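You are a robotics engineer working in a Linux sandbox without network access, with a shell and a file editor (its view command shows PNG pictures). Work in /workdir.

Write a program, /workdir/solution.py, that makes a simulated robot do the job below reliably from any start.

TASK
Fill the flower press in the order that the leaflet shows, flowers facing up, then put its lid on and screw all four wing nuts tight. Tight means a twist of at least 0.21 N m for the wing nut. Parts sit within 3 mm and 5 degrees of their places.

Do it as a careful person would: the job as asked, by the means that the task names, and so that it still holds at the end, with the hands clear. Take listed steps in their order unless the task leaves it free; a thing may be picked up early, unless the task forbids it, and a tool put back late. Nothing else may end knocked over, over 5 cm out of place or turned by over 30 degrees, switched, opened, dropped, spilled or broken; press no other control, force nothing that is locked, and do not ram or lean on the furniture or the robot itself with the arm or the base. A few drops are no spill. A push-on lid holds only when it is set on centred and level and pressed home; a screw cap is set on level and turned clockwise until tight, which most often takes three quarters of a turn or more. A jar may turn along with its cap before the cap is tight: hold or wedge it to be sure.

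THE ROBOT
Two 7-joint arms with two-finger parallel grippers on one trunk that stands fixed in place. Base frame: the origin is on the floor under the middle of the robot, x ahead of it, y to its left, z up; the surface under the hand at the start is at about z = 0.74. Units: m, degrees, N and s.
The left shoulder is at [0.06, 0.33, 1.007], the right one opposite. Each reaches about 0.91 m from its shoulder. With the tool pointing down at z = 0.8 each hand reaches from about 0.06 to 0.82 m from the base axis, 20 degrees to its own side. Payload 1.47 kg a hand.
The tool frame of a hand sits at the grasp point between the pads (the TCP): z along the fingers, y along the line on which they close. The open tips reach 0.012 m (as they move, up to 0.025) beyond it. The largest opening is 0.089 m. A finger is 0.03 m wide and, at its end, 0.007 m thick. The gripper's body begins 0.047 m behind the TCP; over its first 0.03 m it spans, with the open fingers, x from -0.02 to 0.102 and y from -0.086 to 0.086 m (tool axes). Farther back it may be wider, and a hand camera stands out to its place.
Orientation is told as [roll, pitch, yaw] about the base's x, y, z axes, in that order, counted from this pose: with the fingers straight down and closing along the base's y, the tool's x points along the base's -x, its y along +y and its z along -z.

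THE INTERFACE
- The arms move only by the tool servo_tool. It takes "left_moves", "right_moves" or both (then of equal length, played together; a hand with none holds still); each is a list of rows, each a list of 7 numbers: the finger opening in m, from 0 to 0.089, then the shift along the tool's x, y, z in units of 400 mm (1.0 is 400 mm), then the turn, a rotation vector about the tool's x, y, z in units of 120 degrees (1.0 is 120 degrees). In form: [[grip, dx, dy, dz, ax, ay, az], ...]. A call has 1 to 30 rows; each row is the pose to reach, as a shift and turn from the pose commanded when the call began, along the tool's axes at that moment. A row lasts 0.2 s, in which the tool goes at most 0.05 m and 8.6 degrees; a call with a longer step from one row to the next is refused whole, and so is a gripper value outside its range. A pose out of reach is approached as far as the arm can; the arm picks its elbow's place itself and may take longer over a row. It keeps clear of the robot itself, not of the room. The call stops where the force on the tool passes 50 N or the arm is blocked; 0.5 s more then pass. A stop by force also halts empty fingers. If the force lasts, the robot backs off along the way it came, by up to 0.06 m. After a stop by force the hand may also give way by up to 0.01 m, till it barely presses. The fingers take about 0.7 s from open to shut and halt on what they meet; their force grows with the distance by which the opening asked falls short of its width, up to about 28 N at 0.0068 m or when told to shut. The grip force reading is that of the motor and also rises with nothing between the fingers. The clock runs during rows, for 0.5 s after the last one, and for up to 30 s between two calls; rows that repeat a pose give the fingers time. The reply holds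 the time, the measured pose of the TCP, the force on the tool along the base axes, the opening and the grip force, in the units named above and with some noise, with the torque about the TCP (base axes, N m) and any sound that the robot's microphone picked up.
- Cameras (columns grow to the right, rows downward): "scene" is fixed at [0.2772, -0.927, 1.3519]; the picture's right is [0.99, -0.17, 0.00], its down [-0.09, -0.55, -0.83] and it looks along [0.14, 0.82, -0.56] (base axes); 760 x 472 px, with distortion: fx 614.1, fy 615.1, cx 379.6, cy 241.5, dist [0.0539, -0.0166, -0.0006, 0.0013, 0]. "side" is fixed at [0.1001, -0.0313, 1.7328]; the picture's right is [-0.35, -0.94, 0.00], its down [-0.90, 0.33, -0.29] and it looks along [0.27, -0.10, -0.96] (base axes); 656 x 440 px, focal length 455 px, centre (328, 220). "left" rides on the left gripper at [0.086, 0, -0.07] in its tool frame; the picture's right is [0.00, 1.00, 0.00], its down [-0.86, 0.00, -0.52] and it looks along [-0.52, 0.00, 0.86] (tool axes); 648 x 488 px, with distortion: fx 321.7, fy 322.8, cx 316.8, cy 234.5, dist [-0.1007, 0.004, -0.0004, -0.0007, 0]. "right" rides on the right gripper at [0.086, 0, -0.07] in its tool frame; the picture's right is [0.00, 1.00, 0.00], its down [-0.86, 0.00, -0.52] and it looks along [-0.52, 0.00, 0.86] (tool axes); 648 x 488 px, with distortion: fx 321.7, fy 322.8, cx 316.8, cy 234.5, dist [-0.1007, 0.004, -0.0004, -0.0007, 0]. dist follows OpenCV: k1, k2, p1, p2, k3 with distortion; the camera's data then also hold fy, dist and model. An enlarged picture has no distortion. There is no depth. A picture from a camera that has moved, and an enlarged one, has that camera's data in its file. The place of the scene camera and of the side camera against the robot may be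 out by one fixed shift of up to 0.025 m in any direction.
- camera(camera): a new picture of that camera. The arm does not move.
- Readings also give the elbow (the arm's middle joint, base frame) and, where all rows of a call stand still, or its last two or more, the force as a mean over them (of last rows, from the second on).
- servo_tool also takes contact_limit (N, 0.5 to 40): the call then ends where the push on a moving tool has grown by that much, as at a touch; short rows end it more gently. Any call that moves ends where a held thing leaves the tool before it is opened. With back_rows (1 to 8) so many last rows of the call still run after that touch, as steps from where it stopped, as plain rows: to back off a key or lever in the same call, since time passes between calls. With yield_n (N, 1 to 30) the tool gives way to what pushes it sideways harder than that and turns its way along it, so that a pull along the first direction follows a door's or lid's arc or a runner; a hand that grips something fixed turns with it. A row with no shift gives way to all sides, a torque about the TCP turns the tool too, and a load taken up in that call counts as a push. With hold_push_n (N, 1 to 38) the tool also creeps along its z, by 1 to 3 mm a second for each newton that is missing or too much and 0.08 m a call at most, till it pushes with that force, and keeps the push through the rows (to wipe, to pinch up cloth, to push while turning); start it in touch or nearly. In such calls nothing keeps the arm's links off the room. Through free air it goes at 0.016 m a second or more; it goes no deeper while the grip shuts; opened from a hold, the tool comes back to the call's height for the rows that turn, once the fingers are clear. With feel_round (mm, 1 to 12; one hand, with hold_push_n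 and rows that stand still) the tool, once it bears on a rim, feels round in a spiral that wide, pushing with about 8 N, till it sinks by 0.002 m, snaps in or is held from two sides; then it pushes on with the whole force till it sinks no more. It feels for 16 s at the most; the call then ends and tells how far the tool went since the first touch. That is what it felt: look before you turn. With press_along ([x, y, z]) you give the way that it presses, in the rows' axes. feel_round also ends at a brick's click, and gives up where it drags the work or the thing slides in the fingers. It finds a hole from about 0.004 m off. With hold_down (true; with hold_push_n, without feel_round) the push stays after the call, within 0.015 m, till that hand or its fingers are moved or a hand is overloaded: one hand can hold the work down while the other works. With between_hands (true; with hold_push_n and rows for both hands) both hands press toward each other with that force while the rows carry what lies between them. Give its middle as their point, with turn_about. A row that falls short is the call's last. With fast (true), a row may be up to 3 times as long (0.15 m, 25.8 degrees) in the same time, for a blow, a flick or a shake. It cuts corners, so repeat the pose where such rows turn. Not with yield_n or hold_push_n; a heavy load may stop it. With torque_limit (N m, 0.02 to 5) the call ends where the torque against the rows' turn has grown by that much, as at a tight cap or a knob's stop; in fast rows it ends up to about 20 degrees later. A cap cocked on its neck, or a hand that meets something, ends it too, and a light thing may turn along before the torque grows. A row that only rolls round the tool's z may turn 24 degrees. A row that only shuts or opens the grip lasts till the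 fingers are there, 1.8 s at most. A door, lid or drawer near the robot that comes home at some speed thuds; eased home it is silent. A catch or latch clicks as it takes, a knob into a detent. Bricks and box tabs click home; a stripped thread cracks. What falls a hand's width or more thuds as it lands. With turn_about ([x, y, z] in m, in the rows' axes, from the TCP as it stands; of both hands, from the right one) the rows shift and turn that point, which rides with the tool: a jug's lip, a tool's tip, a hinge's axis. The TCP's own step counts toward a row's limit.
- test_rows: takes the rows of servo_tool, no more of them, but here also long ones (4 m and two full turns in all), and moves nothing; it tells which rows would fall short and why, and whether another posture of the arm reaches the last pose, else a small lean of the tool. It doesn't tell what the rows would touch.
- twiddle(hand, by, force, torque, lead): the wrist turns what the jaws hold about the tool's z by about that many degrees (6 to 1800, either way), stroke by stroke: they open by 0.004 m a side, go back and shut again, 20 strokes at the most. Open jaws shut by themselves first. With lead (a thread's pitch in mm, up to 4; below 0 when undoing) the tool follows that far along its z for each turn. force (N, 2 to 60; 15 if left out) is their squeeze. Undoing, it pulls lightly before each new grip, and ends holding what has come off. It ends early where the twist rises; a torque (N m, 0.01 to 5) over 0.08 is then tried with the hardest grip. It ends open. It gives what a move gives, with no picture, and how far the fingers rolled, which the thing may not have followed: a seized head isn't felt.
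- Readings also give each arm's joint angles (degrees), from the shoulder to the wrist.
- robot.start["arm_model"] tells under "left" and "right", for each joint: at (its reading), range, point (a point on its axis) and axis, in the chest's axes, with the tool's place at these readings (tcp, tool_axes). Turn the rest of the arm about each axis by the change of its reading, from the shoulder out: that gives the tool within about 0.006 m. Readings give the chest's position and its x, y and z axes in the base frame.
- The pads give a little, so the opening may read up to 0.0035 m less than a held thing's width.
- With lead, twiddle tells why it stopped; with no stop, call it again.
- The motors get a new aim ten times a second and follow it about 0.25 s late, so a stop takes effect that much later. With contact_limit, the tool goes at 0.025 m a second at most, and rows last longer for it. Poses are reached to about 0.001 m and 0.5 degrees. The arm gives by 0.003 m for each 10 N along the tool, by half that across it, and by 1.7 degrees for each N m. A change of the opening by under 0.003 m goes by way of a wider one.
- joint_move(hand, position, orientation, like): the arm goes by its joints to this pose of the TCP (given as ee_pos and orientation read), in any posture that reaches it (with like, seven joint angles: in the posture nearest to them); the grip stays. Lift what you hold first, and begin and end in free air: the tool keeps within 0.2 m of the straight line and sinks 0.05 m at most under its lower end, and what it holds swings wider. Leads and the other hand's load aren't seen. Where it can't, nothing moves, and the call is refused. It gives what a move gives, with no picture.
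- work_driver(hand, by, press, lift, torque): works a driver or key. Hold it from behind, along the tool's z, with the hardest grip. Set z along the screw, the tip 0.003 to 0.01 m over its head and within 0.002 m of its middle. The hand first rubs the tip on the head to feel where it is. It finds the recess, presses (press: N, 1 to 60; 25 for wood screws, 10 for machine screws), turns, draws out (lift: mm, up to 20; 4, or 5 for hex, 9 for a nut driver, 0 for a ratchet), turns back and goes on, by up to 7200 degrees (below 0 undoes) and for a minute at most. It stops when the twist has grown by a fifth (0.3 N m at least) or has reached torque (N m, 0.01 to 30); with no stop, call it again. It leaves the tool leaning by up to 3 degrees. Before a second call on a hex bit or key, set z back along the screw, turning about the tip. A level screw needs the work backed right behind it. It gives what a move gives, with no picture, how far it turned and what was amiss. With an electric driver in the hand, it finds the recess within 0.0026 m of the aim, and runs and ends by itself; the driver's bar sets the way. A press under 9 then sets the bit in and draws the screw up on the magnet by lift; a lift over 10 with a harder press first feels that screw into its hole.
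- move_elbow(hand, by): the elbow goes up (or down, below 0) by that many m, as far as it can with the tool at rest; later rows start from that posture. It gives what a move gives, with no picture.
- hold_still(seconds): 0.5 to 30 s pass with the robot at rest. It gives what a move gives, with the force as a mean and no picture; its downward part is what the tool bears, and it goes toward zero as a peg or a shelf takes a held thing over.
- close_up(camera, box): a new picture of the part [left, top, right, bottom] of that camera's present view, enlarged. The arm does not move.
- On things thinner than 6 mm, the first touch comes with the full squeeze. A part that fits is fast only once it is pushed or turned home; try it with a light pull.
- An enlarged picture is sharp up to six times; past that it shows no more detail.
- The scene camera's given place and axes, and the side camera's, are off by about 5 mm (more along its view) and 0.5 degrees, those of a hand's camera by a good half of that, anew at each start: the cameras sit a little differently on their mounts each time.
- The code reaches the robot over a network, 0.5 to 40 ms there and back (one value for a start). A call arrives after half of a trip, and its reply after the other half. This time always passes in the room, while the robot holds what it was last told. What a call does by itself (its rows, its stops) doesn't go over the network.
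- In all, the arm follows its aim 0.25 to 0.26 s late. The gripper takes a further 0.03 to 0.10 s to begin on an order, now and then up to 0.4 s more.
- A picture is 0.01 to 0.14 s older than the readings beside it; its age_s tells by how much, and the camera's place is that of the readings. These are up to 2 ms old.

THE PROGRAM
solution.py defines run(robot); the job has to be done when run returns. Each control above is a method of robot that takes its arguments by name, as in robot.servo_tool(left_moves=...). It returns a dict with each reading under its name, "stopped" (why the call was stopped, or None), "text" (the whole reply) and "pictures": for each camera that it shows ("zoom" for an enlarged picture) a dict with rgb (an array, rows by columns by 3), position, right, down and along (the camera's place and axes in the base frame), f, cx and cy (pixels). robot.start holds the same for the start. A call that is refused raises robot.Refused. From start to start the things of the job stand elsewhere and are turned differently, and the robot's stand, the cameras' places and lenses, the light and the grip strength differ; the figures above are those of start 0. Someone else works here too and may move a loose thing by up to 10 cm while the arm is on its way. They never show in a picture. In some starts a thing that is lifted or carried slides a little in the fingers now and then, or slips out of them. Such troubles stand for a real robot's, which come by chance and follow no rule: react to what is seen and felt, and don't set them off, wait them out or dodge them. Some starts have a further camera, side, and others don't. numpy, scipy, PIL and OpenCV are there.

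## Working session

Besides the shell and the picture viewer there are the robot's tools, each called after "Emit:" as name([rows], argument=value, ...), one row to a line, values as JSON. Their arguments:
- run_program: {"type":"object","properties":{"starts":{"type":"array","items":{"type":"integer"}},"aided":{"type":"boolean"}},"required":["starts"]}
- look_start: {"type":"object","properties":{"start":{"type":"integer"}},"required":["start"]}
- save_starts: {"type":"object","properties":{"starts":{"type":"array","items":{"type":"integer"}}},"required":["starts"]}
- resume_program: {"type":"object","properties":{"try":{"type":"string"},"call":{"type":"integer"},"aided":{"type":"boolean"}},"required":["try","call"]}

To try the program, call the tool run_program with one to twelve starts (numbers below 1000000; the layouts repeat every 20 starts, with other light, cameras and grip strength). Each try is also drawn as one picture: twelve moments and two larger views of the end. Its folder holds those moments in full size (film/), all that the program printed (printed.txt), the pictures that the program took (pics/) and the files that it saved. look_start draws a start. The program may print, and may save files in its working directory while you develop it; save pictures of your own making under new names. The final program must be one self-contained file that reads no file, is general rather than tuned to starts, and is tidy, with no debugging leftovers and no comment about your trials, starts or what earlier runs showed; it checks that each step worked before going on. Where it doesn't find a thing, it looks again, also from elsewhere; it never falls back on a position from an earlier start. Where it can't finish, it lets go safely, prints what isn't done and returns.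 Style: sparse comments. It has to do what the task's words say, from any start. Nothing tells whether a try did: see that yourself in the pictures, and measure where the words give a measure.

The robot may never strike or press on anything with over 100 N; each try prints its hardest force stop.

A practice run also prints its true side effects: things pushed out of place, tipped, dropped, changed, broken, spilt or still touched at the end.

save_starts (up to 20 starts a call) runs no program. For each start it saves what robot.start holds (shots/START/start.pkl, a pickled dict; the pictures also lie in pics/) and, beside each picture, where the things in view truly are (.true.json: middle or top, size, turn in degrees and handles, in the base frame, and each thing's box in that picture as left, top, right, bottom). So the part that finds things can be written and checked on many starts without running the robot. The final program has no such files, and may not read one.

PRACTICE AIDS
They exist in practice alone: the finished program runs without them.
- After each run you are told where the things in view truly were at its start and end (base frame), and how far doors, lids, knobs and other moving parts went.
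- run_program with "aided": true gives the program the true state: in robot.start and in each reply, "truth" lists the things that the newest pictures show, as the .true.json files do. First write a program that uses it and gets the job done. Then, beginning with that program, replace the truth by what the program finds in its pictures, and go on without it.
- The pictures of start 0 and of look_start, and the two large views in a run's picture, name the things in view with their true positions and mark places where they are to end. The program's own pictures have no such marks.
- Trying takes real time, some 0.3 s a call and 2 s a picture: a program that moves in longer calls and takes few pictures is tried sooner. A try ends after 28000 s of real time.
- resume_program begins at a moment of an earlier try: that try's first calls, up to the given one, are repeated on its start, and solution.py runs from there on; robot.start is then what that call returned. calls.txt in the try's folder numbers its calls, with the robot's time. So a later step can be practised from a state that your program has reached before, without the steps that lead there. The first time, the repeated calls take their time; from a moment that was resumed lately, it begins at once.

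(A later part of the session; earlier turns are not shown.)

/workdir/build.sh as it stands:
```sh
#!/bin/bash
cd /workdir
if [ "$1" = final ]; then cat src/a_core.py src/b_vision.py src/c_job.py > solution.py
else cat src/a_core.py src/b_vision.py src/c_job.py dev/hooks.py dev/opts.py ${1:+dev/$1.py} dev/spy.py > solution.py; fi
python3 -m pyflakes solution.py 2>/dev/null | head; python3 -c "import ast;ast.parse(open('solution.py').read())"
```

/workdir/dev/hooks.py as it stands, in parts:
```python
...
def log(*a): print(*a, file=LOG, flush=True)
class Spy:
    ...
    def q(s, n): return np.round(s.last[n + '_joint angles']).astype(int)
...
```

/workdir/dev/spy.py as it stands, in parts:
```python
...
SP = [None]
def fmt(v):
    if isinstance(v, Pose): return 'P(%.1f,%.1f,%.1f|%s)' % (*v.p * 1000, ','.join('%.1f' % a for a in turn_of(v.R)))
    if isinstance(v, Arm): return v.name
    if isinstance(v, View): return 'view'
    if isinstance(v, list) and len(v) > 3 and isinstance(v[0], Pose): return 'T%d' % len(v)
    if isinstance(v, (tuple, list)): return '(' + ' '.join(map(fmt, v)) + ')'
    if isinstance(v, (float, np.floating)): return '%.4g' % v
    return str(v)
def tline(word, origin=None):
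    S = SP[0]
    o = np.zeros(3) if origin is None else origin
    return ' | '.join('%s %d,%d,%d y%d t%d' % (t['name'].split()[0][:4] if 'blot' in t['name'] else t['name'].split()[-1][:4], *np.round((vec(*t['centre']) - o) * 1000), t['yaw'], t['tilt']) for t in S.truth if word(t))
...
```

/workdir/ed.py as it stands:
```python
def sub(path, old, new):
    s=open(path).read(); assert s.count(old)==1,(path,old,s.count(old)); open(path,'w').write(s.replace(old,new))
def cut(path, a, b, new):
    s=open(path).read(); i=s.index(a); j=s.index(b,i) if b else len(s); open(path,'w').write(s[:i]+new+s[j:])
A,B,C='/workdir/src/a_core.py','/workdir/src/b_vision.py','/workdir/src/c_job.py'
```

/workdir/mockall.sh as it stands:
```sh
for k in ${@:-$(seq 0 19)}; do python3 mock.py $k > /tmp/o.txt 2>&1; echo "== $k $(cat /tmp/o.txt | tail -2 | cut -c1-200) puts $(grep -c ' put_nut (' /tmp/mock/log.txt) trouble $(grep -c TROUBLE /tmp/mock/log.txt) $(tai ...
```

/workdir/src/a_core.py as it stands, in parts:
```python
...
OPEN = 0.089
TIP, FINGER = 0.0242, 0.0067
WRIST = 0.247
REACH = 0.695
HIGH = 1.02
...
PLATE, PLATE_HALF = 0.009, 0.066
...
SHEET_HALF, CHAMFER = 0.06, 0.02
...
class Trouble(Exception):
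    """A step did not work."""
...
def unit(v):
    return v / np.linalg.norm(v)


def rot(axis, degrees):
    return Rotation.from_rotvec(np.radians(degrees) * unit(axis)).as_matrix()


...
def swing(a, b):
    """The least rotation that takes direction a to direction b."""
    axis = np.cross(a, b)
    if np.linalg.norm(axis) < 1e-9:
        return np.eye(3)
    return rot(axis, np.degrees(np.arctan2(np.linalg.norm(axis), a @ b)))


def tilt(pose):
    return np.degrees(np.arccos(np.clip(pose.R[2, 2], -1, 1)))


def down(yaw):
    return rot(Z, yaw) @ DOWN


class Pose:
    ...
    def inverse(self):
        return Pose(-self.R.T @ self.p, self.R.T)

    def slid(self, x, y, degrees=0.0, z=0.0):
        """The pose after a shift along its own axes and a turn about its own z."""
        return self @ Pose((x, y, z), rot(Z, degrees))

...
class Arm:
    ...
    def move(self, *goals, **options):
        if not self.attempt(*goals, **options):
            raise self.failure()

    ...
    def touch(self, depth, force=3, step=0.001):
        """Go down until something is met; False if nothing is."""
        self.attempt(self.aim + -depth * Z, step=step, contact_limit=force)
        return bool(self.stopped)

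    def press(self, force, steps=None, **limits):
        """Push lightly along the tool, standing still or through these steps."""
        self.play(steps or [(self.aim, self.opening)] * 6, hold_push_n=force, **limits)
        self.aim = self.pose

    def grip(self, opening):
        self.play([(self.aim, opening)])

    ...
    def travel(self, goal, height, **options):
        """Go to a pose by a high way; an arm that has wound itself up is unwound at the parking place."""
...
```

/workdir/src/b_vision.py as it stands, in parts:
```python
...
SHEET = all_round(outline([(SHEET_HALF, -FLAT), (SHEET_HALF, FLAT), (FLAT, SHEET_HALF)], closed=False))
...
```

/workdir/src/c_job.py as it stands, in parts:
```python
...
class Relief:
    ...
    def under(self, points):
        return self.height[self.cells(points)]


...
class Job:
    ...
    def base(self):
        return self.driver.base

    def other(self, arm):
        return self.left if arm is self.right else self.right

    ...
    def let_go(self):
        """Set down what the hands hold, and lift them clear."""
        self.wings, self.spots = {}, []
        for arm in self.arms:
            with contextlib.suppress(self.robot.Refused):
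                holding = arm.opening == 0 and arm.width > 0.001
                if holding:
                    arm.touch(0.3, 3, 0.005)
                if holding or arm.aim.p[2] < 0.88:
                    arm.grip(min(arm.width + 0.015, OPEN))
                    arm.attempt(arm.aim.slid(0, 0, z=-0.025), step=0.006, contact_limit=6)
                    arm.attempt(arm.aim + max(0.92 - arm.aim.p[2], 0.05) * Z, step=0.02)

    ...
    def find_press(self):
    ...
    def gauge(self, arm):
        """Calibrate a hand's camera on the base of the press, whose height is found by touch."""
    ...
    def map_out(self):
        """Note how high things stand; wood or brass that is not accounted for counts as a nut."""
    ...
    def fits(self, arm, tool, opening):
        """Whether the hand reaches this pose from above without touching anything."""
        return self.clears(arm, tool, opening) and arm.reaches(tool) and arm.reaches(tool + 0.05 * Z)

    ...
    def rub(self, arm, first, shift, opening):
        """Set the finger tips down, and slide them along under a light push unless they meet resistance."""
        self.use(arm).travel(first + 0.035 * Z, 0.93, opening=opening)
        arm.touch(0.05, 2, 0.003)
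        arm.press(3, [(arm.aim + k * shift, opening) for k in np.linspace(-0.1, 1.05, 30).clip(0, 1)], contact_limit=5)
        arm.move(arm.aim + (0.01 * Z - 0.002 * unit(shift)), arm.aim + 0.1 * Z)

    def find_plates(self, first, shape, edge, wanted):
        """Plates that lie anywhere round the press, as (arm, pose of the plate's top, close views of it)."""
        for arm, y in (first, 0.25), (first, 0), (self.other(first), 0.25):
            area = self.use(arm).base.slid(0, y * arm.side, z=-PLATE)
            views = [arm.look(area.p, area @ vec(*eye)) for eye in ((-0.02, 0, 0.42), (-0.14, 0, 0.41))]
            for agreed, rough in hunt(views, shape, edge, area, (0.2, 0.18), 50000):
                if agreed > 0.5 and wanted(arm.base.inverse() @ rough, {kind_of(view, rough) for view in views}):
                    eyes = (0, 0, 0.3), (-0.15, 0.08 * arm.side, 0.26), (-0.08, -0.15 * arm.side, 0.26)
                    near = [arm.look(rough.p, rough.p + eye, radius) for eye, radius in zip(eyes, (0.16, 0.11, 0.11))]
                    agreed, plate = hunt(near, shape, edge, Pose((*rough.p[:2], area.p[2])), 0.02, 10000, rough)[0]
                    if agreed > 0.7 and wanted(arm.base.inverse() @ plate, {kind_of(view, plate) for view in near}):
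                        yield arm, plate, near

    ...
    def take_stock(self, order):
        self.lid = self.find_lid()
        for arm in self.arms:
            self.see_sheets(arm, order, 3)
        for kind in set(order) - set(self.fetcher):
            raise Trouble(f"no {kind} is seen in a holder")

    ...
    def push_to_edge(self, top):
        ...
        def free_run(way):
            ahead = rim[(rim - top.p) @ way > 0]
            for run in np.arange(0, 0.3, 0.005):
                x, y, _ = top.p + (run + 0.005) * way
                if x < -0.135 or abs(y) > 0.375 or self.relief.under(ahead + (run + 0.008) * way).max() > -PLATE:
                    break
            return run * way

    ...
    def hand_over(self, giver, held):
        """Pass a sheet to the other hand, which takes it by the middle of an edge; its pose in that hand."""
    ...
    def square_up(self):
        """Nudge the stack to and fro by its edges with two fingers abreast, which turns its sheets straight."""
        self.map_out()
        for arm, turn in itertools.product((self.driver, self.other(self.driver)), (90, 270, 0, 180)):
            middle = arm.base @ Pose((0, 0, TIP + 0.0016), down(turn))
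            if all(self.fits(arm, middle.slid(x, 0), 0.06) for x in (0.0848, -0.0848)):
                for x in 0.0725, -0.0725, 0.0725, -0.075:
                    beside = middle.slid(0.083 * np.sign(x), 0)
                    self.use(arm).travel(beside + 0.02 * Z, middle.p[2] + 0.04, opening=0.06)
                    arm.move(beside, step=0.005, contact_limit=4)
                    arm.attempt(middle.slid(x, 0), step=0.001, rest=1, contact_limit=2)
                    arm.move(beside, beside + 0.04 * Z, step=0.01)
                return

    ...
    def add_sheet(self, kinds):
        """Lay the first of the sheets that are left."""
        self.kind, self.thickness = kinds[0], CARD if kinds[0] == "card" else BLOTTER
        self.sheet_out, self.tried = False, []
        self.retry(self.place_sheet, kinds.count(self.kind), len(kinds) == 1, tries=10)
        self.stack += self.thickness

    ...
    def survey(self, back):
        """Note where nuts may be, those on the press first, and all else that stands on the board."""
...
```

```bash
cd /workdir; for s in 191 183; do echo == $s; grep -v " att \| fly " runs/038_start$s/log.txt | sed -n '/SCRAMBLE /,$p' | cut -c1-190 | head -30; done
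```

```text
== 191
SCRAMBLE P(0.0,0.0,0.0|-127.3,127.3,-0.0)
    #97 t190 see_in_hand (right P(17.2,0.0,68.9|-57.5,85.1,85.1)) -> P(16.6,0.0,67.0|-57.4,85.2,85.2)
   #107 t212 hand_over (right P(17.2,0.0,68.9|-57.5,85.1,85.1)) -> P(0.6,-0.0,71.5|-78.4,-52.6,-52.6)
    #111 t220 see_in_hand (left P(0.6,0.0,71.5|22.6,-115.1,115.1)) -> P(0.3,0.0,68.0|22.4,-115.2,115.2)
   #121 t241 hand_over (left P(0.6,0.0,71.5|22.6,-115.1,115.1)) -> P(0.4,0.0,72.2|88.8,17.3,-17.3)
    #125 t250 see_in_hand (right P(0.4,0.0,72.2|-57.4,85.1,85.1)) -> P(-0.8,0.0,69.4|-57.4,85.2,85.2)
   #135 t271 hand_over (right P(0.4,0.0,72.2|-57.4,85.1,85.1)) -> P(-0.2,-0.0,71.7|-78.3,-52.9,-52.9)
    #139 t280 see_in_hand (left P(-0.2,0.0,71.7|22.3,-115.3,115.3)) -> P(0.5,0.0,69.6|22.4,-115.2,115.2)
   #149 t301 hand_over (left P(-0.2,0.0,71.7|22.3,-115.3,115.3)) -> P(1.1,0.0,71.6|88.8,17.1,-17.1)
    #153 t310 see_in_hand (right P(1.1,0.0,71.6|-57.5,85.0,85.0)) -> P(1.2,0.0,69.7|-57.6,85.0,85.0)
   #163 t331 hand_over (right P(1.1,0.0,71.6|-57.5,85.0,85.0)) -> P(-0.0,-0.0,71.7|-78.2,-53.1,-53.1)
    #167 t339 see_in_hand (left P(-0.0,0.0,71.7|22.1,-115.4,115.4)) -> P(-0.1,0.0,69.8|22.2,-115.3,115.3)
   #177 t361 hand_over (left P(-0.0,0.0,71.7|22.1,-115.4,115.4)) -> P(-0.4,0.0,72.4|88.8,17.0,-17.0)
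    #181 t369 see_in_hand (right P(-0.4,0.0,72.4|-57.6,84.9,84.9)) -> P(-0.4,0.0,70.0|-57.6,85.0,85.0)
   #191 t390 hand_over (right P(-0.4,0.0,72.4|-57.6,84.9,84.9)) -> P(0.2,-0.0,72.1|-78.2,-53.1,-53.1)
    #195 t399 see_in_hand (left P(0.2,0.0,72.1|22.1,-115.4,115.4)) -> P(0.0,0.0,69.2|22.1,-115.4,115.4)
   #205 t421 hand_over (left P(0.2,0.0,72.1|22.1,-115.4,115.4)) -> P(0.6,-0.0,72.1|88.8,17.1,-17.1)
   #208 t430 see_in_hand (right P(0.6,0.0,72.1|88.8,17.1,-17.1)) -> P(-0.4,0.0,71.8|88.8,17.0,-17.0)
SCRAMBLED
    #216 t448 see_in_hand (right P(-0.4,0.0,71.8|-57.6,84.9,84.9)) -> P(0.6,0.0,69.7|-88.8,17.2,17.2)
   #226 t471 hand_over (right P(-0.4,0.0,71.8|-57.6,84.9,84.9)) -> P(0.7,-0.0,71.9|-22.2,-115.3,-115.3)
    #230 t479 see_in_hand (left P(0.7,0.0,71.9|-22.2,-115.3,-115.3)) -> P(0.7,0.0,70.6|-22.1,-115.4,-115.4)
   #239 t500 hand_over (left P(0.7,0.0,71.9|-22.2,-115.3,-115.3)) -> P(0.0,0.0,72.2|69.2,69.4,-69.4)
    #244 t508 see_in_hand (right P(0.0,0.0,72.2|69.2,69.4,-69.4)) -> P(-0.7,0.0,73.3|69.3,69.2,-69.2)
   #253 t525 hand_over (right P(0.0,0.0,72.2|69.2,69.4,-69.4)) -> P(-0.2,-0.0,72.8|-69.3,-69.3,-69.3)
    #258 t532 see_in_hand (left P(-0.2,0.0,72.8|-69.3,-69.3,-69.3)) -> P(0.2,0.0,72.0|-69.2,-69.4,-69.4)
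   #268 t556 hand_over (left P(-0.2,0.0,72.8|-69.3,-69.3,-69.3)) -> P(12.1,0.0,70.7|89.5,11.1,-11.1)
   #271 t564 see_in_hand (right P(12.1,0.0,70.7|89.5,11.1,-11.1)) -> P(12.1,-0.0,70.3|89.5,11.2,-11.2)
   #279 t577 lay_sheet (right P(12.1,-0.0,70.3|89.5,11.2,-11.2)) -> True
  #279 t577 put_in (right P(17.2,-0.0,68.9|88.8,17.2,-17.2) (P(0.0,0.0,0.0|0.0,0.0,0.0))) -> right
== 183
SCRAMBLE P(0.0,0.0,0.0|0.0,180.0,0.0)
    #99 t193 see_in_hand (right P(18.5,0.0,70.0|-22.4,-115.2,-115.2)) -> P(19.0,-0.0,67.4|-22.6,-115.1,-115.1)
   #109 t215 hand_over (right P(18.5,0.0,70.0|-22.4,-115.2,-115.2)) -> P(-0.9,-0.0,72.1|-88.8,17.5,17.5)
    #113 t223 see_in_hand (left P(-0.9,0.0,72.1|22.7,-115.0,115.0)) -> P(1.5,0.0,68.6|22.6,-115.1,115.1)
   #123 t244 hand_over (left P(-0.9,0.0,72.1|22.7,-115.0,115.0)) -> P(-0.6,0.0,71.6|88.8,17.3,-17.3)
    #127 t253 see_in_hand (right P(-0.6,0.0,71.6|-22.5,-115.2,-115.2)) -> P(1.0,0.0,67.9|-22.4,-115.2,-115.2)
   #137 t274 hand_over (right P(-0.6,0.0,71.6|-22.5,-115.2,-115.2)) -> P(0.3,-0.0,72.6|-88.8,17.2,17.2)
    #141 t282 see_in_hand (left P(0.3,0.0,72.6|22.3,-115.3,115.3)) -> P(2.1,0.0,69.2|22.1,-115.4,115.4)
   #152 t307 hand_over (left P(0.3,0.0,72.6|22.3,-115.3,115.3)) -> P(-0.2,0.0,71.1|88.8,17.0,-17.0)
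    #156 t316 see_in_hand (right P(-0.2,0.0,71.1|-22.1,-115.4,-115.4)) -> P(2.1,-0.0,67.2|-22.2,-115.3,-115.3)
   #167 t339 hand_over (right P(-0.2,0.0,71.1|-22.1,-115.4,-115.4)) -> P(-0.3,0.0,72.4|-88.8,17.0,17.0)
    #171 t347 see_in_hand (left P(-0.3,0.0,72.4|22.1,-115.4,115.4)) -> P(1.6,0.0,69.6|21.9,-115.5,115.5)
   #181 t368 hand_over (left P(-0.3,0.0,72.4|22.1,-115.4,115.4)) -> P(-0.0,-0.0,71.3|88.9,16.8,-16.8)
    #185 t377 see_in_hand (right P(-0.0,0.0,71.3|-21.8,-115.6,-115.6)) -> P(0.7,-0.0,68.1|-21.9,-115.6,-115.6)
   #195 t399 hand_over (right P(-0.0,0.0,71.3|-21.8,-115.6,-115.6)) -> P(0.0,-0.0,72.7|-88.8,16.9,16.9)
    #199 t407 see_in_hand (left P(0.0,0.0,72.7|22.0,-115.5,115.5)) -> P(1.2,0.0,69.1|21.9,-115.6,115.6)
   #211 t432 hand_over (left P(0.0,0.0,72.7|22.0,-115.5,115.5)) -> P(-0.3,-0.0,69.9|88.8,16.9,-16.9)
   #214 t442 see_in_hand (right P(-0.3,0.0,69.9|88.8,16.9,-16.9)) -> P(-0.5,0.0,67.8|88.8,16.9,-16.9)
SCRAMBLED
    #222 t460 see_in_hand (right P(-0.5,0.0,67.8|-22.0,-115.5,-115.5)) -> P(0.2,0.0,66.6|-88.8,16.9,16.9)
   #232 t481 hand_over (right P(-0.5,0.0,67.8|-22.0,-115.5,-115.5)) -> P(-1.3,0.0,71.4|-21.8,-115.6,-115.6)
    #236 t490 see_in_hand (left P(-1.3,0.0,71.4|-21.8,-115.6,-115.6)) -> P(2.9,0.0,69.5|-24.6,-113.8,-113.8)
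   #246 t511 hand_over (left P(-1.3,0.0,71.4|-21.8,-115.6,-115.6)) -> P(-0.2,0.0,72.2|69.3,69.3,-69.3)
    #251 t519 see_in_hand (right P(-0.2,0.0,72.2|69.3,69.3,-69.3)) -> P(0.3,0.0,71.1|69.4,69.0,-69.0)
   #260 t536 hand_over (right P(-0.2,0.0,72.2|69.3,69.3,-69.3)) -> P(-0.1,0.0,71.8|-69.3,-69.3,-69.3)
    #265 t544 see_in_hand (left P(-0.1,0.0,71.8|-69.3,-69.3,-69.3)) -> P(-0.6,0.0,71.0|-69.0,-69.7,-69.7)
   #274 t564 hand_over (left P(-0.1,0.0,71.8|-69.3,-69.3,-69.3)) -> P(12.1,0.0,69.9|89.5,11.0,-11.0)
   #277 t571 see_in_hand (right P(12.1,0.0,69.9|89.5,11.0,-11.0)) -> P(12.1,-0.0,68.9|89.5,10.8,-10.8)
   #285 t583 lay_sheet (right P(12.1,-0.0,68.9|89.5,10.8,-10.8)) -> True
  #285 t583 put_in (right P(18.5,-0.0,70.0|88.8,17.3,-17.3) (P(0.0,0.0,0.0|0.0,0.0,0.0))) -> right
```

```bash
cd /workdir && for s in 181 190 100 194; do echo == $s; grep -E "SCRAMBLE|hand_over \(|SETDOWN|LOOSE|push \(.*True| press z|REFUSED|out of reach|left the tool" runs/038_start$s/log.txt | cut -c1-170 | uniq | head -32; done
```

```text
== 181
SCRAMBLE P(0.0,0.0,0.0|0.0,0.0,180.0)
   #115 t220 hand_over (right P(20.5,0.0,64.7|22.5,-115.2,115.2)) -> P(-0.9,0.0,72.4|-69.4,69.1,69.1)
   #131 t251 hand_over (left P(-0.9,0.0,72.4|-69.2,-69.5,-69.5)) -> P(12.0,0.0,74.6|89.5,11.1,-11.1)
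   #147 t284 hand_over (right P(12.0,0.0,74.6|14.8,-119.8,119.8)) -> P(1.7,0.0,71.9|-69.4,69.2,69.2)
   #163 t315 hand_over (left P(1.7,0.0,71.9|-69.2,-69.4,-69.4)) -> P(11.0,0.0,70.9|89.5,11.0,-11.0)
   #180 t350 hand_over (right P(11.0,0.0,70.9|14.8,-119.8,119.8)) -> P(-3.4,-0.0,72.6|-69.3,69.2,69.2)
   #195 t380 hand_over (left P(-3.4,0.0,72.6|-69.2,-69.3,-69.3)) -> P(11.4,-0.0,70.9|89.5,11.0,-11.0)
   #214 t418 hand_over (right P(11.4,0.0,70.9|14.8,-119.8,119.8)) -> P(-1.7,0.0,71.5|-69.3,69.3,69.3)
   #228 t445 hand_over (left P(-1.7,0.0,71.5|-69.3,-69.2,-69.2)) -> P(9.7,-0.0,70.2|89.5,10.9,-10.9)
SCRAMBLED
   #249 t488 hand_over (right P(9.2,0.0,69.5|14.8,-119.8,119.8)) -> P(10.6,-0.0,69.7|-89.5,11.1,11.1)
SETDOWN flat 0.0 P(46.3,-314.6,-9.0|0.0,0.0,-77.6)
   LOOSE rel [  46. -317.   -7.] yaw -77 tilt 0 | truth fern 47,-317,-8 y-166 t0
     press z 769.3 -> 769.4 xy [ 0.7001 -0.3249] F [-0.7 -0.7  1. ] [-0.3 -0.3  1.9] M [-0.06 -0.05 -0.05]
     #353 t695 push (P(45.7,-316.8,-6.5|-0.1,-0.1,-76.5) [-0.0065 -0.0241  0.    ]) -> True
   LOOSE rel [  46. -317.   -7.] yaw -77 tilt 0 | truth fern 47,-317,-8 y-166 t0
     press z 769.3 -> 769.3 xy [ 0.6771 -0.3179] F [-0.3  0.1  0.7] [-0.3 -0.9  0.2] M [ 0.05 -0.02  0.05]
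     #392 t768 push (P(45.7,-317.0,-6.7|-0.1,-0.0,-76.5) [-0.    -0.055  0.   ]) -> True
   LOOSE rel [  46. -317.   -6.] yaw -77 tilt 0 | truth fern 47,-317,-8 y-166 t0
     press z 769.6 -> 769.5 xy [ 0.6561 -0.3274] F [-0.3  0.7  0.5] [ 0.3 -1.   1.6] M [-0.02  0.03 -0.01]
     #430 t840 push (P(45.5,-316.8,-6.3|-0.1,-0.0,-76.5) [ 0.0155 -0.058   0.    ]) -> True
   LOOSE rel [  46. -317.   -6.] yaw -77 tilt 0 | truth fern 47,-317,-8 y-166 t0
     press z 769.4 -> 769.3 xy [ 0.631 -0.323] F [-0.4  0.5  0.8] [0.7 1.1 0.8] M [ 0.    0.04 -0.01]
     #466 t910 push (P(45.6,-316.9,-6.4|-0.1,-0.0,-76.5) [ 0.0325 -0.0563  0.    ]) -> True
   LOOSE rel [  46. -317.   -7.] yaw -77 tilt 0 | truth fern 47,-317,-8 y-166 t0
     press z 772.9 -> 773.1 xy [ 0.6123 -0.3379] F [0.  0.3 0.4] [1.  0.2 0. ] M [0.02 0.04 0.01]
     #505 t985 push (P(45.8,-317.0,-7.0|-0.1,0.0,-76.5) [ 0.0495 -0.0495  0.    ]) -> True
   LOOSE rel [  46. -317.   -7.] yaw -77 tilt 0 | truth fern 47,-317,-8 y-166 t0
     press z 769.5 -> 769.4 xy [ 0.6362 -0.4754] F [-0.5  0.7  1. ] [-0.1  0.2 -0.4] M [-0.03  0.05  0.02]
     #540 t1058 push (P(45.8,-316.9,-6.7|-0.1,-0.0,-76.5) [0.035  0.0606 0.    ]) -> True
   LOOSE rel [  46. -317.   -7.] yaw -77 tilt 0 | truth fern 47,-317,-8 y-166 t0
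     press z 773.1 -> 773.2 xy [ 0.6101 -0.4664] F [0.1 0.1 0.2] [ 0.4  0.2 -0.8] M [ 0.    0.   -0.02]
== 190
  #70 t138 stopped in row 9 (left hand): the held thing left the tool;  
TROUBLE in carry_sheet the left arm did not get through: stopped in row 9 (left hand): the held thing left the tool; the commanded pose is now the measured one q [-18  52
TROUBLE in place_sheet the left arm did not get through: stopped in row 9 (left hand): the held thing left the tool; the commanded pose is now the measured one q [-18  52
   LOOSE rel [ 34. 286.   5.] yaw 8 tilt 3 | truth card 34,286,4 y-82 t2
   #111 t210 hand_over (left P(16.4,0.0,84.7|-87.8,23.5,23.5)) -> P(-1.5,-0.0,72.8|90.0,-0.2,0.2)
   #125 t234 hand_over (right P(-1.5,0.0,72.8|90.0,-0.2,0.2)) -> P(11.4,0.0,71.1|-89.5,11.0,11.0)
SCRAMBLE P(0.0,0.0,0.0|180.0,0.0,0.0)
   #163 t311 hand_over (right P(29.6,0.0,63.4|-88.3,20.2,20.2)) -> P(-0.6,-0.0,71.6|-23.9,-114.3,-114.3)
   #177 t341 hand_over (left P(-0.6,0.0,71.6|23.9,-114.3,114.3)) -> P(0.6,-0.0,72.8|89.0,15.8,-15.8)
   #191 t371 hand_over (right P(0.6,0.0,72.8|-89.0,15.8,15.8)) -> P(-0.2,0.0,71.7|-21.1,-116.1,-116.1)
   #205 t401 hand_over (left P(-0.2,0.0,71.7|21.1,-116.1,116.1)) -> P(-0.1,0.0,72.5|89.0,15.5,-15.5)
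   #220 t433 hand_over (right P(-0.1,0.0,72.5|-89.0,15.5,15.5)) -> P(-1.7,0.0,72.1|-20.8,-116.2,-116.2)
   #234 t462 hand_over (left P(-1.7,0.0,72.1|20.8,-116.2,116.2)) -> P(0.3,-0.0,72.3|89.0,15.6,-15.6)
   #248 t492 hand_over (right P(0.3,0.0,72.3|-89.0,15.6,15.6)) -> P(-0.1,0.0,71.6|-20.9,-116.2,-116.2)
   #262 t521 hand_over (left P(-0.1,0.0,71.6|20.9,-116.2,116.2)) -> P(-0.3,0.0,72.6|89.0,15.6,-15.6)
   #282 t566 hand_over (right P(4.2,0.0,71.9|-88.5,19.3,19.3)) -> P(0.0,-0.0,71.7|-24.7,-113.7,-113.7)
   #296 t596 hand_over (left P(0.0,0.0,71.7|24.7,-113.7,113.7)) -> P(0.4,0.0,72.0|88.5,19.0,-19.0)
   LOOSE rel [ 13. 105.  12.] yaw 22 tilt 8 | truth pans 13,106,11 y-68 t172
REFUSED joint_move it found no way there; nothing moved
   #346 t692 hand_over (left P(0.0,0.0,91.4|-84.9,35.2,35.2)) -> P(10.5,0.0,70.6|89.5,10.9,-10.9)
SETDOWN flat 0.0 P(-98.7,172.9,-9.0|0.0,0.0,5.9)
   LOOSE rel [-92. 169.  -7.] yaw 11 tilt 0 | truth fern -91,171,-8 y-79 t0
     press z 773.3 -> 773.4 xy [0.5816 0.0527] F [ 0.  -0.2  1.4] [-1.  -1.6  2.1] M [-0.02  0.03  0.03]
     #434 t872 push (P(-92.4,168.9,-6.5|0.1,-0.1,11.1) [-0.015 -0.026  0.   ]) -> True
   LOOSE rel [-95. 166.  -7.] yaw 10 tilt 0 | truth fern -94,167,-8 y-80 t0
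     press z 773.1 -> 773.4 xy [0.5817 0.054 ] F [-0.9 -0.1  0.6] [ 0.2 -0.4  1.3] M [-0.03  0.01  0.  ]
     #472 t944 push (P(-94.7,165.6,-6.8|0.1,-0.1,10.4) [-0.01   -0.0173  0.    ]) -> True
   LOOSE rel [-95. 166.  -7.] yaw 10 tilt 0 | truth fern -94,167,-8 y-80 t0
     press z 772.8 -> 772.7 xy [0.6026 0.0426] F [0.  0.5 0.5] [-0.5 -0.7  0.4] M [-0.02  0.06  0.01]
     #509 t1017 push (P(-94.9,165.6,-6.8|0.0,-0.1,10.4) [-0.0212 -0.0212  0.    ]) -> True
   LOOSE rel [-95. 166.  -7.] yaw 10 tilt 0 | truth fern -94,167,-8 y-80 t0
     press z 769.2 -> 769.5 xy [ 0.5589 -0.0992] F [ 0.3 -0.1  0.4] [-1.4  1.4  0.7] M [0.02 0.06 0.02]
== 100
SCRAMBLE P(0.0,0.0,0.0|0.0,0.0,90.0)
   #119 t227 hand_over (right P(16.6,0.0,69.2|78.3,-52.8,52.8)) -> P(11.7,-0.0,70.4|-89.5,11.1,11.1)
   #133 t251 hand_over (left P(11.7,0.0,70.4|-62.0,79.5,79.5)) -> P(-0.8,0.0,71.4|69.4,-69.1,69.1)
   #150 t282 hand_over (right P(-0.8,0.0,71.4|0.2,-127.2,127.2)) -> P(3.8,-0.0,72.5|-69.4,-69.1,-69.1)
   #165 t310 hand_over (left P(3.8,0.0,72.5|-90.0,0.2,0.2)) -> P(12.4,0.0,69.3|89.5,11.1,-11.1)
   #180 t339 hand_over (right P(12.4,0.0,69.3|75.4,-58.8,58.8)) -> P(11.5,-0.0,70.2|-89.5,11.1,11.1)
   #196 t367 hand_over (left P(11.5,0.0,70.2|-62.0,79.6,79.6)) -> P(2.1,-0.0,74.5|69.2,-69.4,69.4)
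   #212 t394 hand_over (right P(2.1,0.0,74.5|0.2,127.2,-127.2)) -> P(-0.4,0.0,72.2|-69.3,-69.3,-69.3)
   #229 t425 hand_over (left P(-0.4,0.0,72.2|-90.0,-0.0,-0.0)) -> P(15.3,0.0,71.3|89.5,10.9,-10.9)
SCRAMBLED
   #250 t468 hand_over (right P(14.8,0.0,70.8|62.1,79.5,-79.5)) -> P(12.7,-0.0,71.6|-89.5,11.1,11.1)
SETDOWN lid 0.2012987012987013 P(-72.1,167.9,-9.0|0.0,0.0,-43.6)
   LOOSE rel [-68. 160.  -0.] yaw -40 tilt 6 | truth fern -69,160,-1 y-130 t6
   LOOSE rel [-68. 160.   0.] yaw -40 tilt 6 | truth fern -69,160,-1 y-130 t6
   LOOSE rel [-68. 160.   1.] yaw -40 tilt 6 | truth fern -69,160,-1 y-130 t6
   LOOSE rel [-68. 160.   0.] yaw -40 tilt 6 | truth fern -69,160,-1 y-130 t6
== 194
SCRAMBLE P(0.0,0.0,0.0|0.0,0.0,180.0)
   #115 t228 hand_over (right P(17.6,0.0,67.4|22.4,-115.2,115.2)) -> P(-0.4,0.0,74.9|-69.3,69.3,69.3)
   #130 t259 hand_over (left P(-0.4,0.0,74.9|-69.3,-69.2,-69.2)) -> P(12.5,-0.0,69.4|89.5,11.3,-11.3)
   #146 t291 hand_over (right P(12.5,0.0,69.4|15.1,-119.6,119.6)) -> P(-0.0,0.0,72.5|-69.3,69.3,69.3)
   #162 t323 hand_over (left P(-0.0,0.0,72.5|-69.3,-69.2,-69.2)) -> P(12.9,0.0,70.1|89.5,10.8,-10.8)
   #179 t358 hand_over (right P(12.9,0.0,70.1|14.5,-119.9,119.9)) -> P(-0.7,-0.0,72.7|-69.3,69.2,69.2)
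   #194 t388 hand_over (left P(-0.7,0.0,72.7|-69.2,-69.4,-69.4)) -> P(11.6,-0.0,68.9|89.5,11.0,-11.0)
   #210 t420 hand_over (right P(11.6,0.0,68.9|14.7,-119.9,119.9)) -> P(0.5,-0.0,71.8|-69.3,69.2,69.2)
   #225 t451 hand_over (left P(0.5,0.0,71.8|-69.2,-69.3,-69.3)) -> P(11.8,-0.0,71.1|89.5,10.9,-10.9)
SCRAMBLED
   #246 t492 hand_over (right P(13.6,0.0,69.7|14.9,-119.7,119.7)) -> P(11.6,0.0,71.1|-89.5,10.9,10.9)
```

```bash
cd /workdir; grep -n -B8 -A4 "#392 t768 push (" runs/038_start181/log.txt | cut -c1-250; echo; sed -n '/#296 t596 hand_over/,/LOOSE/p' runs/038_start190/log.txt | cut -c1-220 | head -30; grep -c "stopped" runs/038_start*/log.txt; grep -h " att .*False" runs/038*/log.txt | cut -c1-200 | head -20
```

```text
217-   spots [[515, 35], [730, -151], [540, 308], [759, 94], [684, -436], [639, -392], [701, -377]]
218-       att right True P(675.3,-314.6,809.6|127.1,127.4,0.0) err [2.4 0.5 4.2] [-10  39  15  89 -12  54 -82] w 59.8 F [-0.4 -0.1 -1.1]
219-  #390 t765 stopped in row 17 (right hand): the force on the tool change 
220-       att right False P(677.4,-314.2,763.4|-127.1,-127.4,-0.1) err [-0.5 -0.6  5.9] [-10  43  14  90 -13  49 -81] w 59.8 F [-0.3  0.1  0.7]
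221-  #391 t767 stopped in row 7 (right hand): the force on the tool changed 
222-     press z 769.3 -> 769.3 xy [ 0.6771 -0.3179] F [-0.3  0.1  0.7] [-0.3 -0.9  0.2] M [ 0.05 -0.02  0.05]
223-       att right True P(677.1,-317.9,869.3|127.3,127.3,0.0) err [ 1.4  1.7 -1.8] [-11  35  16  86 -10  60 -83] w 59.8 F [0.8 0.  0. ]
224-      #392 t768 rub (right P(675.3,-314.6,774.6|127.1,127.4,0.0) [ 0.0001 -0.06    0.    ] 0.06) -> None
225:     #392 t768 push (P(45.7,-317.0,-6.7|-0.1,-0.0,-76.5) [-0.    -0.055  0.   ]) -> True
226-    #392 t768 push_to_edge (P(45.7,-317.0,-6.7|-0.1,-0.0,-76.5)) -> None
227-TROUBLE in scoop_sheet a loose sheet has no edge that a finger gets under q [-26 -18  -2 119   0  79 -58] [-11  35  16  86 -10  60 -83]
228-TROUBLE in retrieve_sheet a loose sheet has no edge that a finger gets under q [-26 -18  -2 119   0  79 -58] [-11  35  16  86 -10  60 -83]
229-TROUBLE in place_sheet a loose sheet has no edge that a finger gets under q [-26 -18  -2 119   0  79 -58] [-11  35  16  86 -10  60 -83]

   #296 t596 hand_over (left P(0.0,0.0,71.7|24.7,-113.7,113.7)) -> P(0.4,0.0,72.0|88.5,19.0,-19.0)
TROUBLE in put_in a sheet does not go into the press q [-26 -18  -1 119   0  79 -57] [-10  29   5 103  85  92  88]
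TROUBLE in place_sheet a sheet does not go into the press q [-26 -18  -1 119   0  79 -57] [-10  29   5 103  85  92  88]
  #297 t602  ['the right forearm leant on something, up to 15 N']
  #298 t604  ['the right forearm leant on something, up to 15 N']
  #299 t606 stopped in row 4 (right hand): the arm was blocked (forearm  ['the right forearm leant on something, up to 58 N', 'hardest press of base, trunk or arm so far: 57 N', 'stops so far: 1']
       att right False P(610.5,-128.5,716.9|-45.1,97.4,97.5) err [  7.4   0.3 158.2] [-8 47  4 97 84 91 74] w 1.9 F [-0.3 -0.6  0. ]
  #300 t607  ['the right forearm leant on something, up to 7 N', 'hardest press of base, trunk or arm so far: 57 N', 'stops so far: 1']
  #301 t608  ['the right forearm leant on something, up to 7 N', 'hardest press of base, trunk or arm so far: 57 N', 'stops so far: 1']
       att right True P(618.0,-153.2,875.1|-47.4,95.7,95.9) err [ 0.1 -1.  -1.6] [-10  48   3  96  82  93  74] w 16.8 F [ 0.2 -0.2 -0.8]
  #302 t609  ['hardest press of base, trunk or arm so far: 57 N', 'stops so far: 1']
       att right True P(618.0,-153.4,924.8|-47.4,95.7,95.9) err [-0.1  0.1 -1.3] [-11  41   4  98  82  93  78] w 16.8 F [ 1.1  0.1 -0.1]
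 #302 t609 let_go () -> None
  #303 t616  ['hardest press of base, trunk or arm so far: 57 N', 'stops so far: 1']
  #304 t618  ['hardest press of base, trunk or arm so far: 57 N', 'stops so far: 1']
  #306 t619  ['hardest press of base, trunk or arm so far: 57 N', 'stops so far: 1']
  #308 t621  ['hardest press of base, trunk or arm so far: 57 N', 'stops so far: 1']
  #309 t621 see_sheets (right (pansy) 1) -> ()
  #310 t625  ['hardest press of base, trunk or arm so far: 57 N', 'stops so far: 1']
  #312 t628  ['hardest press of base, trunk or arm so far: 57 N', 'stops so far: 1']
  #314 t631  ['hardest press of base, trunk or arm so far: 57 N', 'stops so far: 1']
  #316 t634  ['hardest press of base, trunk or arm so far: 57 N', 'stops so far: 1']
  #318 t637  ['hardest press of base, trunk or arm so far: 57 N', 'stops so far: 1']
  #320 t639  ['hardest press of base, trunk or arm so far: 57 N', 'stops so far: 1']
  #322 t642  ['hardest press of base, trunk or arm so far: 57 N', 'stops so far: 1']
   LOOSE rel [ 13. 105.  12.] yaw 22 tilt 8 | truth pans 13,106,11 y-68 t172
runs/038_start100/log.txt:2
runs/038_start181/log.txt:20
runs/038_start183/log.txt:1
runs/038_start190/log.txt:23
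runs/038_start191/log.txt:1
runs/038_start194/log.txt:1
       att right False P(700.9,-322.5,762.0|142.6,109.8,-0.1) err [0.6 1.6 7.3] [ -9  48  14  82 -13  52 -67] w 59.5 F [-0.7 -0.7  1. ]
       att right False P(677.4,-314.2,763.4|-127.1,-127.4,-0.1) err [-0.5 -0.6  5.9] [-10  43  14  90 -13  49 -81] w 59.8 F [-0.3  0.1  0.7]
       att right False P(655.4,-326.5,763.2|109.6,142.8,0.1) err [ 0.5 -0.9  6.4] [-11  39  14  96 -12  46 -97] w 59.6 F [-0.3  0.7  0.5]
       att right False P(630.9,-324.8,759.9|-89.7,-156.0,-0.0) err [0.  1.9 9.5] [ -11   35   13  104  -11   42 -112] w 59.8 F [-0.4  0.5  0.8]
       att right False P(611.2,-336.7,758.3|166.4,-68.6,0.1) err [-0.7  0.  14.6] [-14  32  14 109 -11  41  52] w 30.3 F [0.  0.3 0.4]
       att right False P(636.2,-476.9,760.2|90.1,-155.8,-0.1) err [0.3 0.7 9.3] [-17  38   3  97  -3  45 108] w 59.5 F [-0.5  0.7  1. ]
       att right False P(610.1,-465.8,758.6|68.9,-166.2,-0.1) err [-1.2 -0.7 14.5] [-19  33   6 105  -5  42 124] w 30.1 F [0.1 0.1 0.2]
       att right False P(598.3,-354.8,760.1|173.9,-46.4,-0.2) err [-0.6 -1.4 12.4] [-16  30  14 112 -11  40  34] w 0.0 F [-0.9  0.4  0.8]
       att right False P(655.5,-489.4,759.9|109.7,-142.7,-0.0) err [0.8 0.3 9.4] [-17  42   2  90  -2  48  91] w 59.7 F [ 0.4 -0.2  0.5]
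       att right False P(610.5,-128.5,716.9|-45.1,97.4,97.5) err [  7.4   0.3 158.2] [-8 47  4 97 84 91 74] w 1.9 F [-0.3 -0.6  0. ]
       att right False P(586.4,62.6,760.3|156.3,89.3,0.0) err [ 0.5 -1.  13. ] [ 17  54  30  75 -28  58  -8] w 29.4 F [ 0.  -0.2  1.4]
       att right False P(584.3,59.7,759.8|156.2,89.2,0.1) err [ 0.9 -0.7 13.3] [ 16  53  30  76 -28  58  -8] w 29.4 F [-0.9 -0.1  0.6]
       att right False P(603.4,45.2,760.1|166.6,68.0,0.1) err [ 2.2 -0.1 12.6] [ 16  55  29  73 -28  59   4] w 0.0 F [0.  0.5 0.5]
       att right False P(558.3,-99.4,760.0|-142.2,110.1,-0.1) err [ 1.2 -1.   9.2] [ -2  35  30 109 -25  42 117] w 59.8 F [ 0.3 -0.1  0.4]
       att right False P(601.9,-85.2,760.1|165.9,-69.4,0.0) err [ 0.8 -1.1 12.7] [  2  41  26  96 -23  48  84] w 0.0 F [-0.3  0.3  0.6]
       att right False P(537.9,-103.3,758.2|126.4,-127.9,0.2) err [-0.1  0.1 14.2] [ -4  32  31 114 -25  41 134] w 0.0 F [-0.3 -0.2  0.3]
       att right False P(515.1,-101.6,761.9|109.0,-143.2,0.1) err [ 0.9 -1.3  7.2] [ -8  31  36 118 -28  40 152] w 60.2 F [ 0.4 -0.7  0.3]
       att right False P(497.9,-90.8,759.1|89.4,-156.2,0.3) err [-1.1 -0.2 10.2] [ -7  29  37 121 -28  38 169] w 60.0 F [ 0.  -0.1 -0.1]
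       att right False P(458.6,27.0,760.0|47.4,173.5,-0.1) err [ 0.3 -1.1 12.6] [ 14  32  29 112 -24  41 -91] w 0.1 F [ 0.6 -0.6  1. ]
```

```bash
cd /workdir && cat dev/skew.py; python3 - <<'E'
from ed import *
cut(C,'''        arm.press(3, [(arm.aim + k * shift''','''    def find_plates''','''        start = arm.aim.p
        for shares in np.linspace(0, 1, 6 * int(np.ceil(np.linalg.norm(shift) / 0.012))).reshape(-1, 6):
            arm.press(3, [(arm.aim + (start + k * shift - arm.aim.p) * (1, 1, 0), opening) for k in shares])
            if arm.stopped or np.hypot(*arm.force[:2]) > 5:
                break
        arm.move(arm.aim + (0.01 * Z - 0.002 * unit(shift)), arm.aim + 0.1 * Z)

''')
sub(C,'''                if x < -0.135 or abs(y) > 0.375 or self.relief.under(ahead + (run + 0.008) * way).max() > -PLATE:
''','''                blocked = self.relief.under(ahead + (run + 0.008) * way) > np.maximum(ahead[:, 2], -PLATE)
                if x < -0.135 or abs(y) > 0.375 or blocked.any():
''')
sub(C,'''                if holding:
                    arm.touch(0.3, 3, 0.005)
''','''                if holding and arm.aim.p[2] > 0.92:
                    pointing = arm.aim.R[:, 2]
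                    arm.attempt(Pose(arm.aim.p, swing(pointing, unit(pointing - Z)) @ arm.aim.R), contact_limit=4)
                if holding:
                    arm.touch(0.3, 3, 0.005)
''')
sub(C,'''            middle = arm.base @ Pose((0, 0, TIP + 0.0016), down(turn))
''','''            middle = arm.base @ Pose((0, 0, SPREAD_TIP + 0.0018), down(turn))
''')
sub(A,'''TIP, FINGER = 0.0242, 0.0067
''','''TIP, FINGER = 0.0242, 0.0067
SPREAD_TIP = 0.021  # the fingers are shorter when opened to 0.06
''')
E
cat > dev/hand.py <<'E'
# practice: a first card laid askew, and sheets set down by my own code where no edge is raised
MODE = []; SKEW = []
_att = Arm.attempt
def attempt(s, *goals, **k):
    r = _att(s, *goals, **k)
    if SP[0].tag in ('let_go', 'scoop_sheet', 'rub', 'square_up'): log('       att', s.name, r, fmt(goals[-1]), 'err', np.round((s.pose.p - goals[-1].p) * 1000, 1), SP[0].q(s.name), 'w %.1f' % (1000 * s.width), 'F', s.force)
    return r
Arm.attempt = attempt
_lay0 = Job.lay_sheet
def lay_sheet(job, arm, held):
    return _lay0(job, arm, held.slid(0, 0, SKEW.pop()) if SKEW else held)
Job.lay_sheet = lay_sheet
_put0 = Job.put_in
def put_in(job, arm, held, turns):
    mode = MODE.pop() if MODE else None
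    if mode and mode[0] == 'letgo':
        job.map_out(); job.hand_over(arm, held); raise Trouble('own stop')
    if mode:
        s = arm.side; job.clutter = mode[1]; job.map_out()
        face = np.concatenate([k * SHEET[:, 0] for k in np.linspace(0, 1.1, 14)])
        for n in range(30000):
            c = Pose((RNG[0].uniform(-.1, .08), RNG[0].uniform(-.34, .34), -PLATE), rot(Z, RNG[0].uniform(-80, 80)))
            ground = job.relief.under(c @ face); share = np.mean(ground > -PLATE)
            if not (share == 0 if mode[0] == 'flat' and n < 20000 else ground.max() < .0025 and .03 < share < .35): continue
            tool = arm.base @ c.slid(0, -s * SHEET_HALF, z=0.002 + .01 * (share > 0)) @ Pose(R=rot(X, 32 * s)) @ Pose((0, s * SHEET_HALF, 0.002)) @ held.inverse()
            if all(job.fits(arm, tool.slid(0, 0, z=z) + -0.004 * Z, 0.03) for z in (0, -.04)):
                log('SETDOWN', mode[0], share, fmt(c))
                arm.travel(tool + 0.03 * Z, 1.0); arm.move(tool, step=.005); arm.grip(0.012); arm.move(arm.aim.slid(0, 0, z=-.04), step=.02)
                raise Trouble('own set-down')
        log('NO SPOT')
    return _put0(job, arm, held, turns)
Job.put_in = put_in
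_scoop0 = Job.scoop_sheet
NS = [0]
def scoop_sheet(job, top, turns):
    c = job.base @ top.p; NS[0] += 1
    log('   LOOSE rel', np.round(top.p * 1000), 'yaw %.0f tilt %.0f' % (top.yaw, tilt(top)), '| truth', tline(lambda t: np.linalg.norm(t['centre'] - c) < .02, job.base.p))
    pickle.dump(dict(top=(top.p, top.R), base=job.base.p, holders=job.holders, standing=job.standing, lid=(job.lid.p, job.lid.R), clutter=job.clutter, stack=job.stack, thickness=job.thickness), open('loose%d.pkl' % NS[0], 'wb'))
    if NS[0] > 5: raise RuntimeError('enough')
    return _scoop0(job, top, turns)
Job.scoop_sheet = scoop_sheet
RNG = []
def MAIN(robot):
    job = Job(robot); rng = np.random.default_rng(int(abs(sum(robot.start['left_ee_pos']) * 1e4))); RNG[:] = [rng]
    job.find_press()
    for arm in job.driver, job.other(job.driver): job.gauge(arm)
    order = ['card', 'pansy', 'card', 'fern', 'card', 'marigold']
    job.take_stock(order); job.survey(0.02); clutter = job.clutter
    SKEW[:] = [rng.choice([4, -4])]
    job.add_sheet(order)
    MODE[:] = [(rng.choice(['flat', 'flat', 'lid']), clutter)] + [('letgo',)] * int(rng.random() < .5)
    job.add_sheet(order[1:])
E
./build.sh hand && bash mockall.sh 10 3 && grep -E "SETDOWN|NO SPOT|push|EXC|TROUBLE in put| rub " /tmp/mock/log{3,10}.txt | cut -c1-220 | head
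```

```text
# own practice: sheets laid skewed, then the stack is squared
def MAIN(robot):
    job = Job(robot); rng = np.random.default_rng(int(abs(sum(robot.start['left_ee_pos']) * 1e4)))
    job.find_press()
    for arm in job.driver, job.other(job.driver): job.gauge(arm)
    order = job.read_order(); job.take_stock(order)
    skew = [0]; _tp = Job.tilted_place
    def tilted_place(arm):
        T = arm.base @ Pose(R=rot(Z, skew[0] + 1e-6)) @ arm.base.inverse(); return tuple(T @ p for p in _tp(job, arm))
    job.tilted_place = tilted_place
    def look(arm):
        view = job.overhead(arm); sheet, agreed = locate(view, arm.base @ Pose((job.stack + job.thickness) * Z), SHEET, 0.006, 10, 0.0005)
        log('TOP', fmt(arm.base.inverse() @ sheet), '%.2f' % agreed, 'base', fmt(arm.base)); stack()
        job.clutter = arm.base.inverse() @ warm_points(view, arm.base + -0.003 * Z, (0.12, 0.12))
        if agreed < 0.72: raise Trouble('not flat')
    job.see_top = lambda arm, square: look(arm)
    for k in range(6):
        skew[0] = rng.choice([-1, 1]) * rng.uniform(1.5, 4.5); log('SKEW %.1f' % skew[0]); job.add_sheet(order[k:])
    job.stack -= job.thickness
    _at = Arm.attempt
    def attempt(s, *a, **k):
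        r = _at(s, *a, **k)
        if k.get('contact_limit') == 2: log('   push', r, np.round((s.base.inverse() @ s.pose).p * 1000 - (0, 0, 1000 * TIP), 1), 'F', s.force)
        return r
    Arm.attempt = attempt
    for k in range(3): job.square_up(); look(job.driver)
== 10  puts 0 trouble 10 END t501 real 59 calls 293
== 3  puts 0 trouble 2 END t357 real 4 calls 193
/tmp/mock/log3.txt:TROUBLE in put_in own stop q [  0   0   0   0   0   0 -30] [  0   0   0   0   0   0 -58]
/tmp/mock/log3.txt:NO SPOT
/tmp/mock/log10.txt:TROUBLE in put_in own stop q [  0   0   0   0   0   0 -34] [  0   0   0   0   0   0 -58]
/tmp/mock/log10.txt:      #157 t283 rub (right P(680.0,-299.2,774.2|127.3,127.3,0.0) [-0.   -0.18  0.  ] 0.06) -> None
/tmp/mock/log10.txt:     #157 t283 push (P(50.0,-200.0,-7.0|0.0,0.0,9.6) [-0.    -0.175  0.   ]) -> True
/tmp/mock/log10.txt:    #157 t283 push_to_edge (P(50.0,-200.0,-7.0|0.0,0.0,9.6)) -> None
/tmp/mock/log10.txt:      #205 t357 rub (right P(680.0,-297.0,774.2|127.3,127.3,0.0) [-0.   -0.18  0.  ] 0.06) -> None
/tmp/mock/log10.txt:     #205 t357 push (P(50.0,-200.0,-7.0|0.0,0.0,75.8) [-0.    -0.175  0.   ]) -> True
/tmp/mock/log10.txt:    #205 t357 push_to_edge (P(50.0,-200.0,-7.0|0.0,0.0,75.8)) -> None
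/tmp/mock/log10.txt:SETDOWN flat 0.0 P(-98.0,178.2,-9.0|0.0,0.0,-7.8)
```

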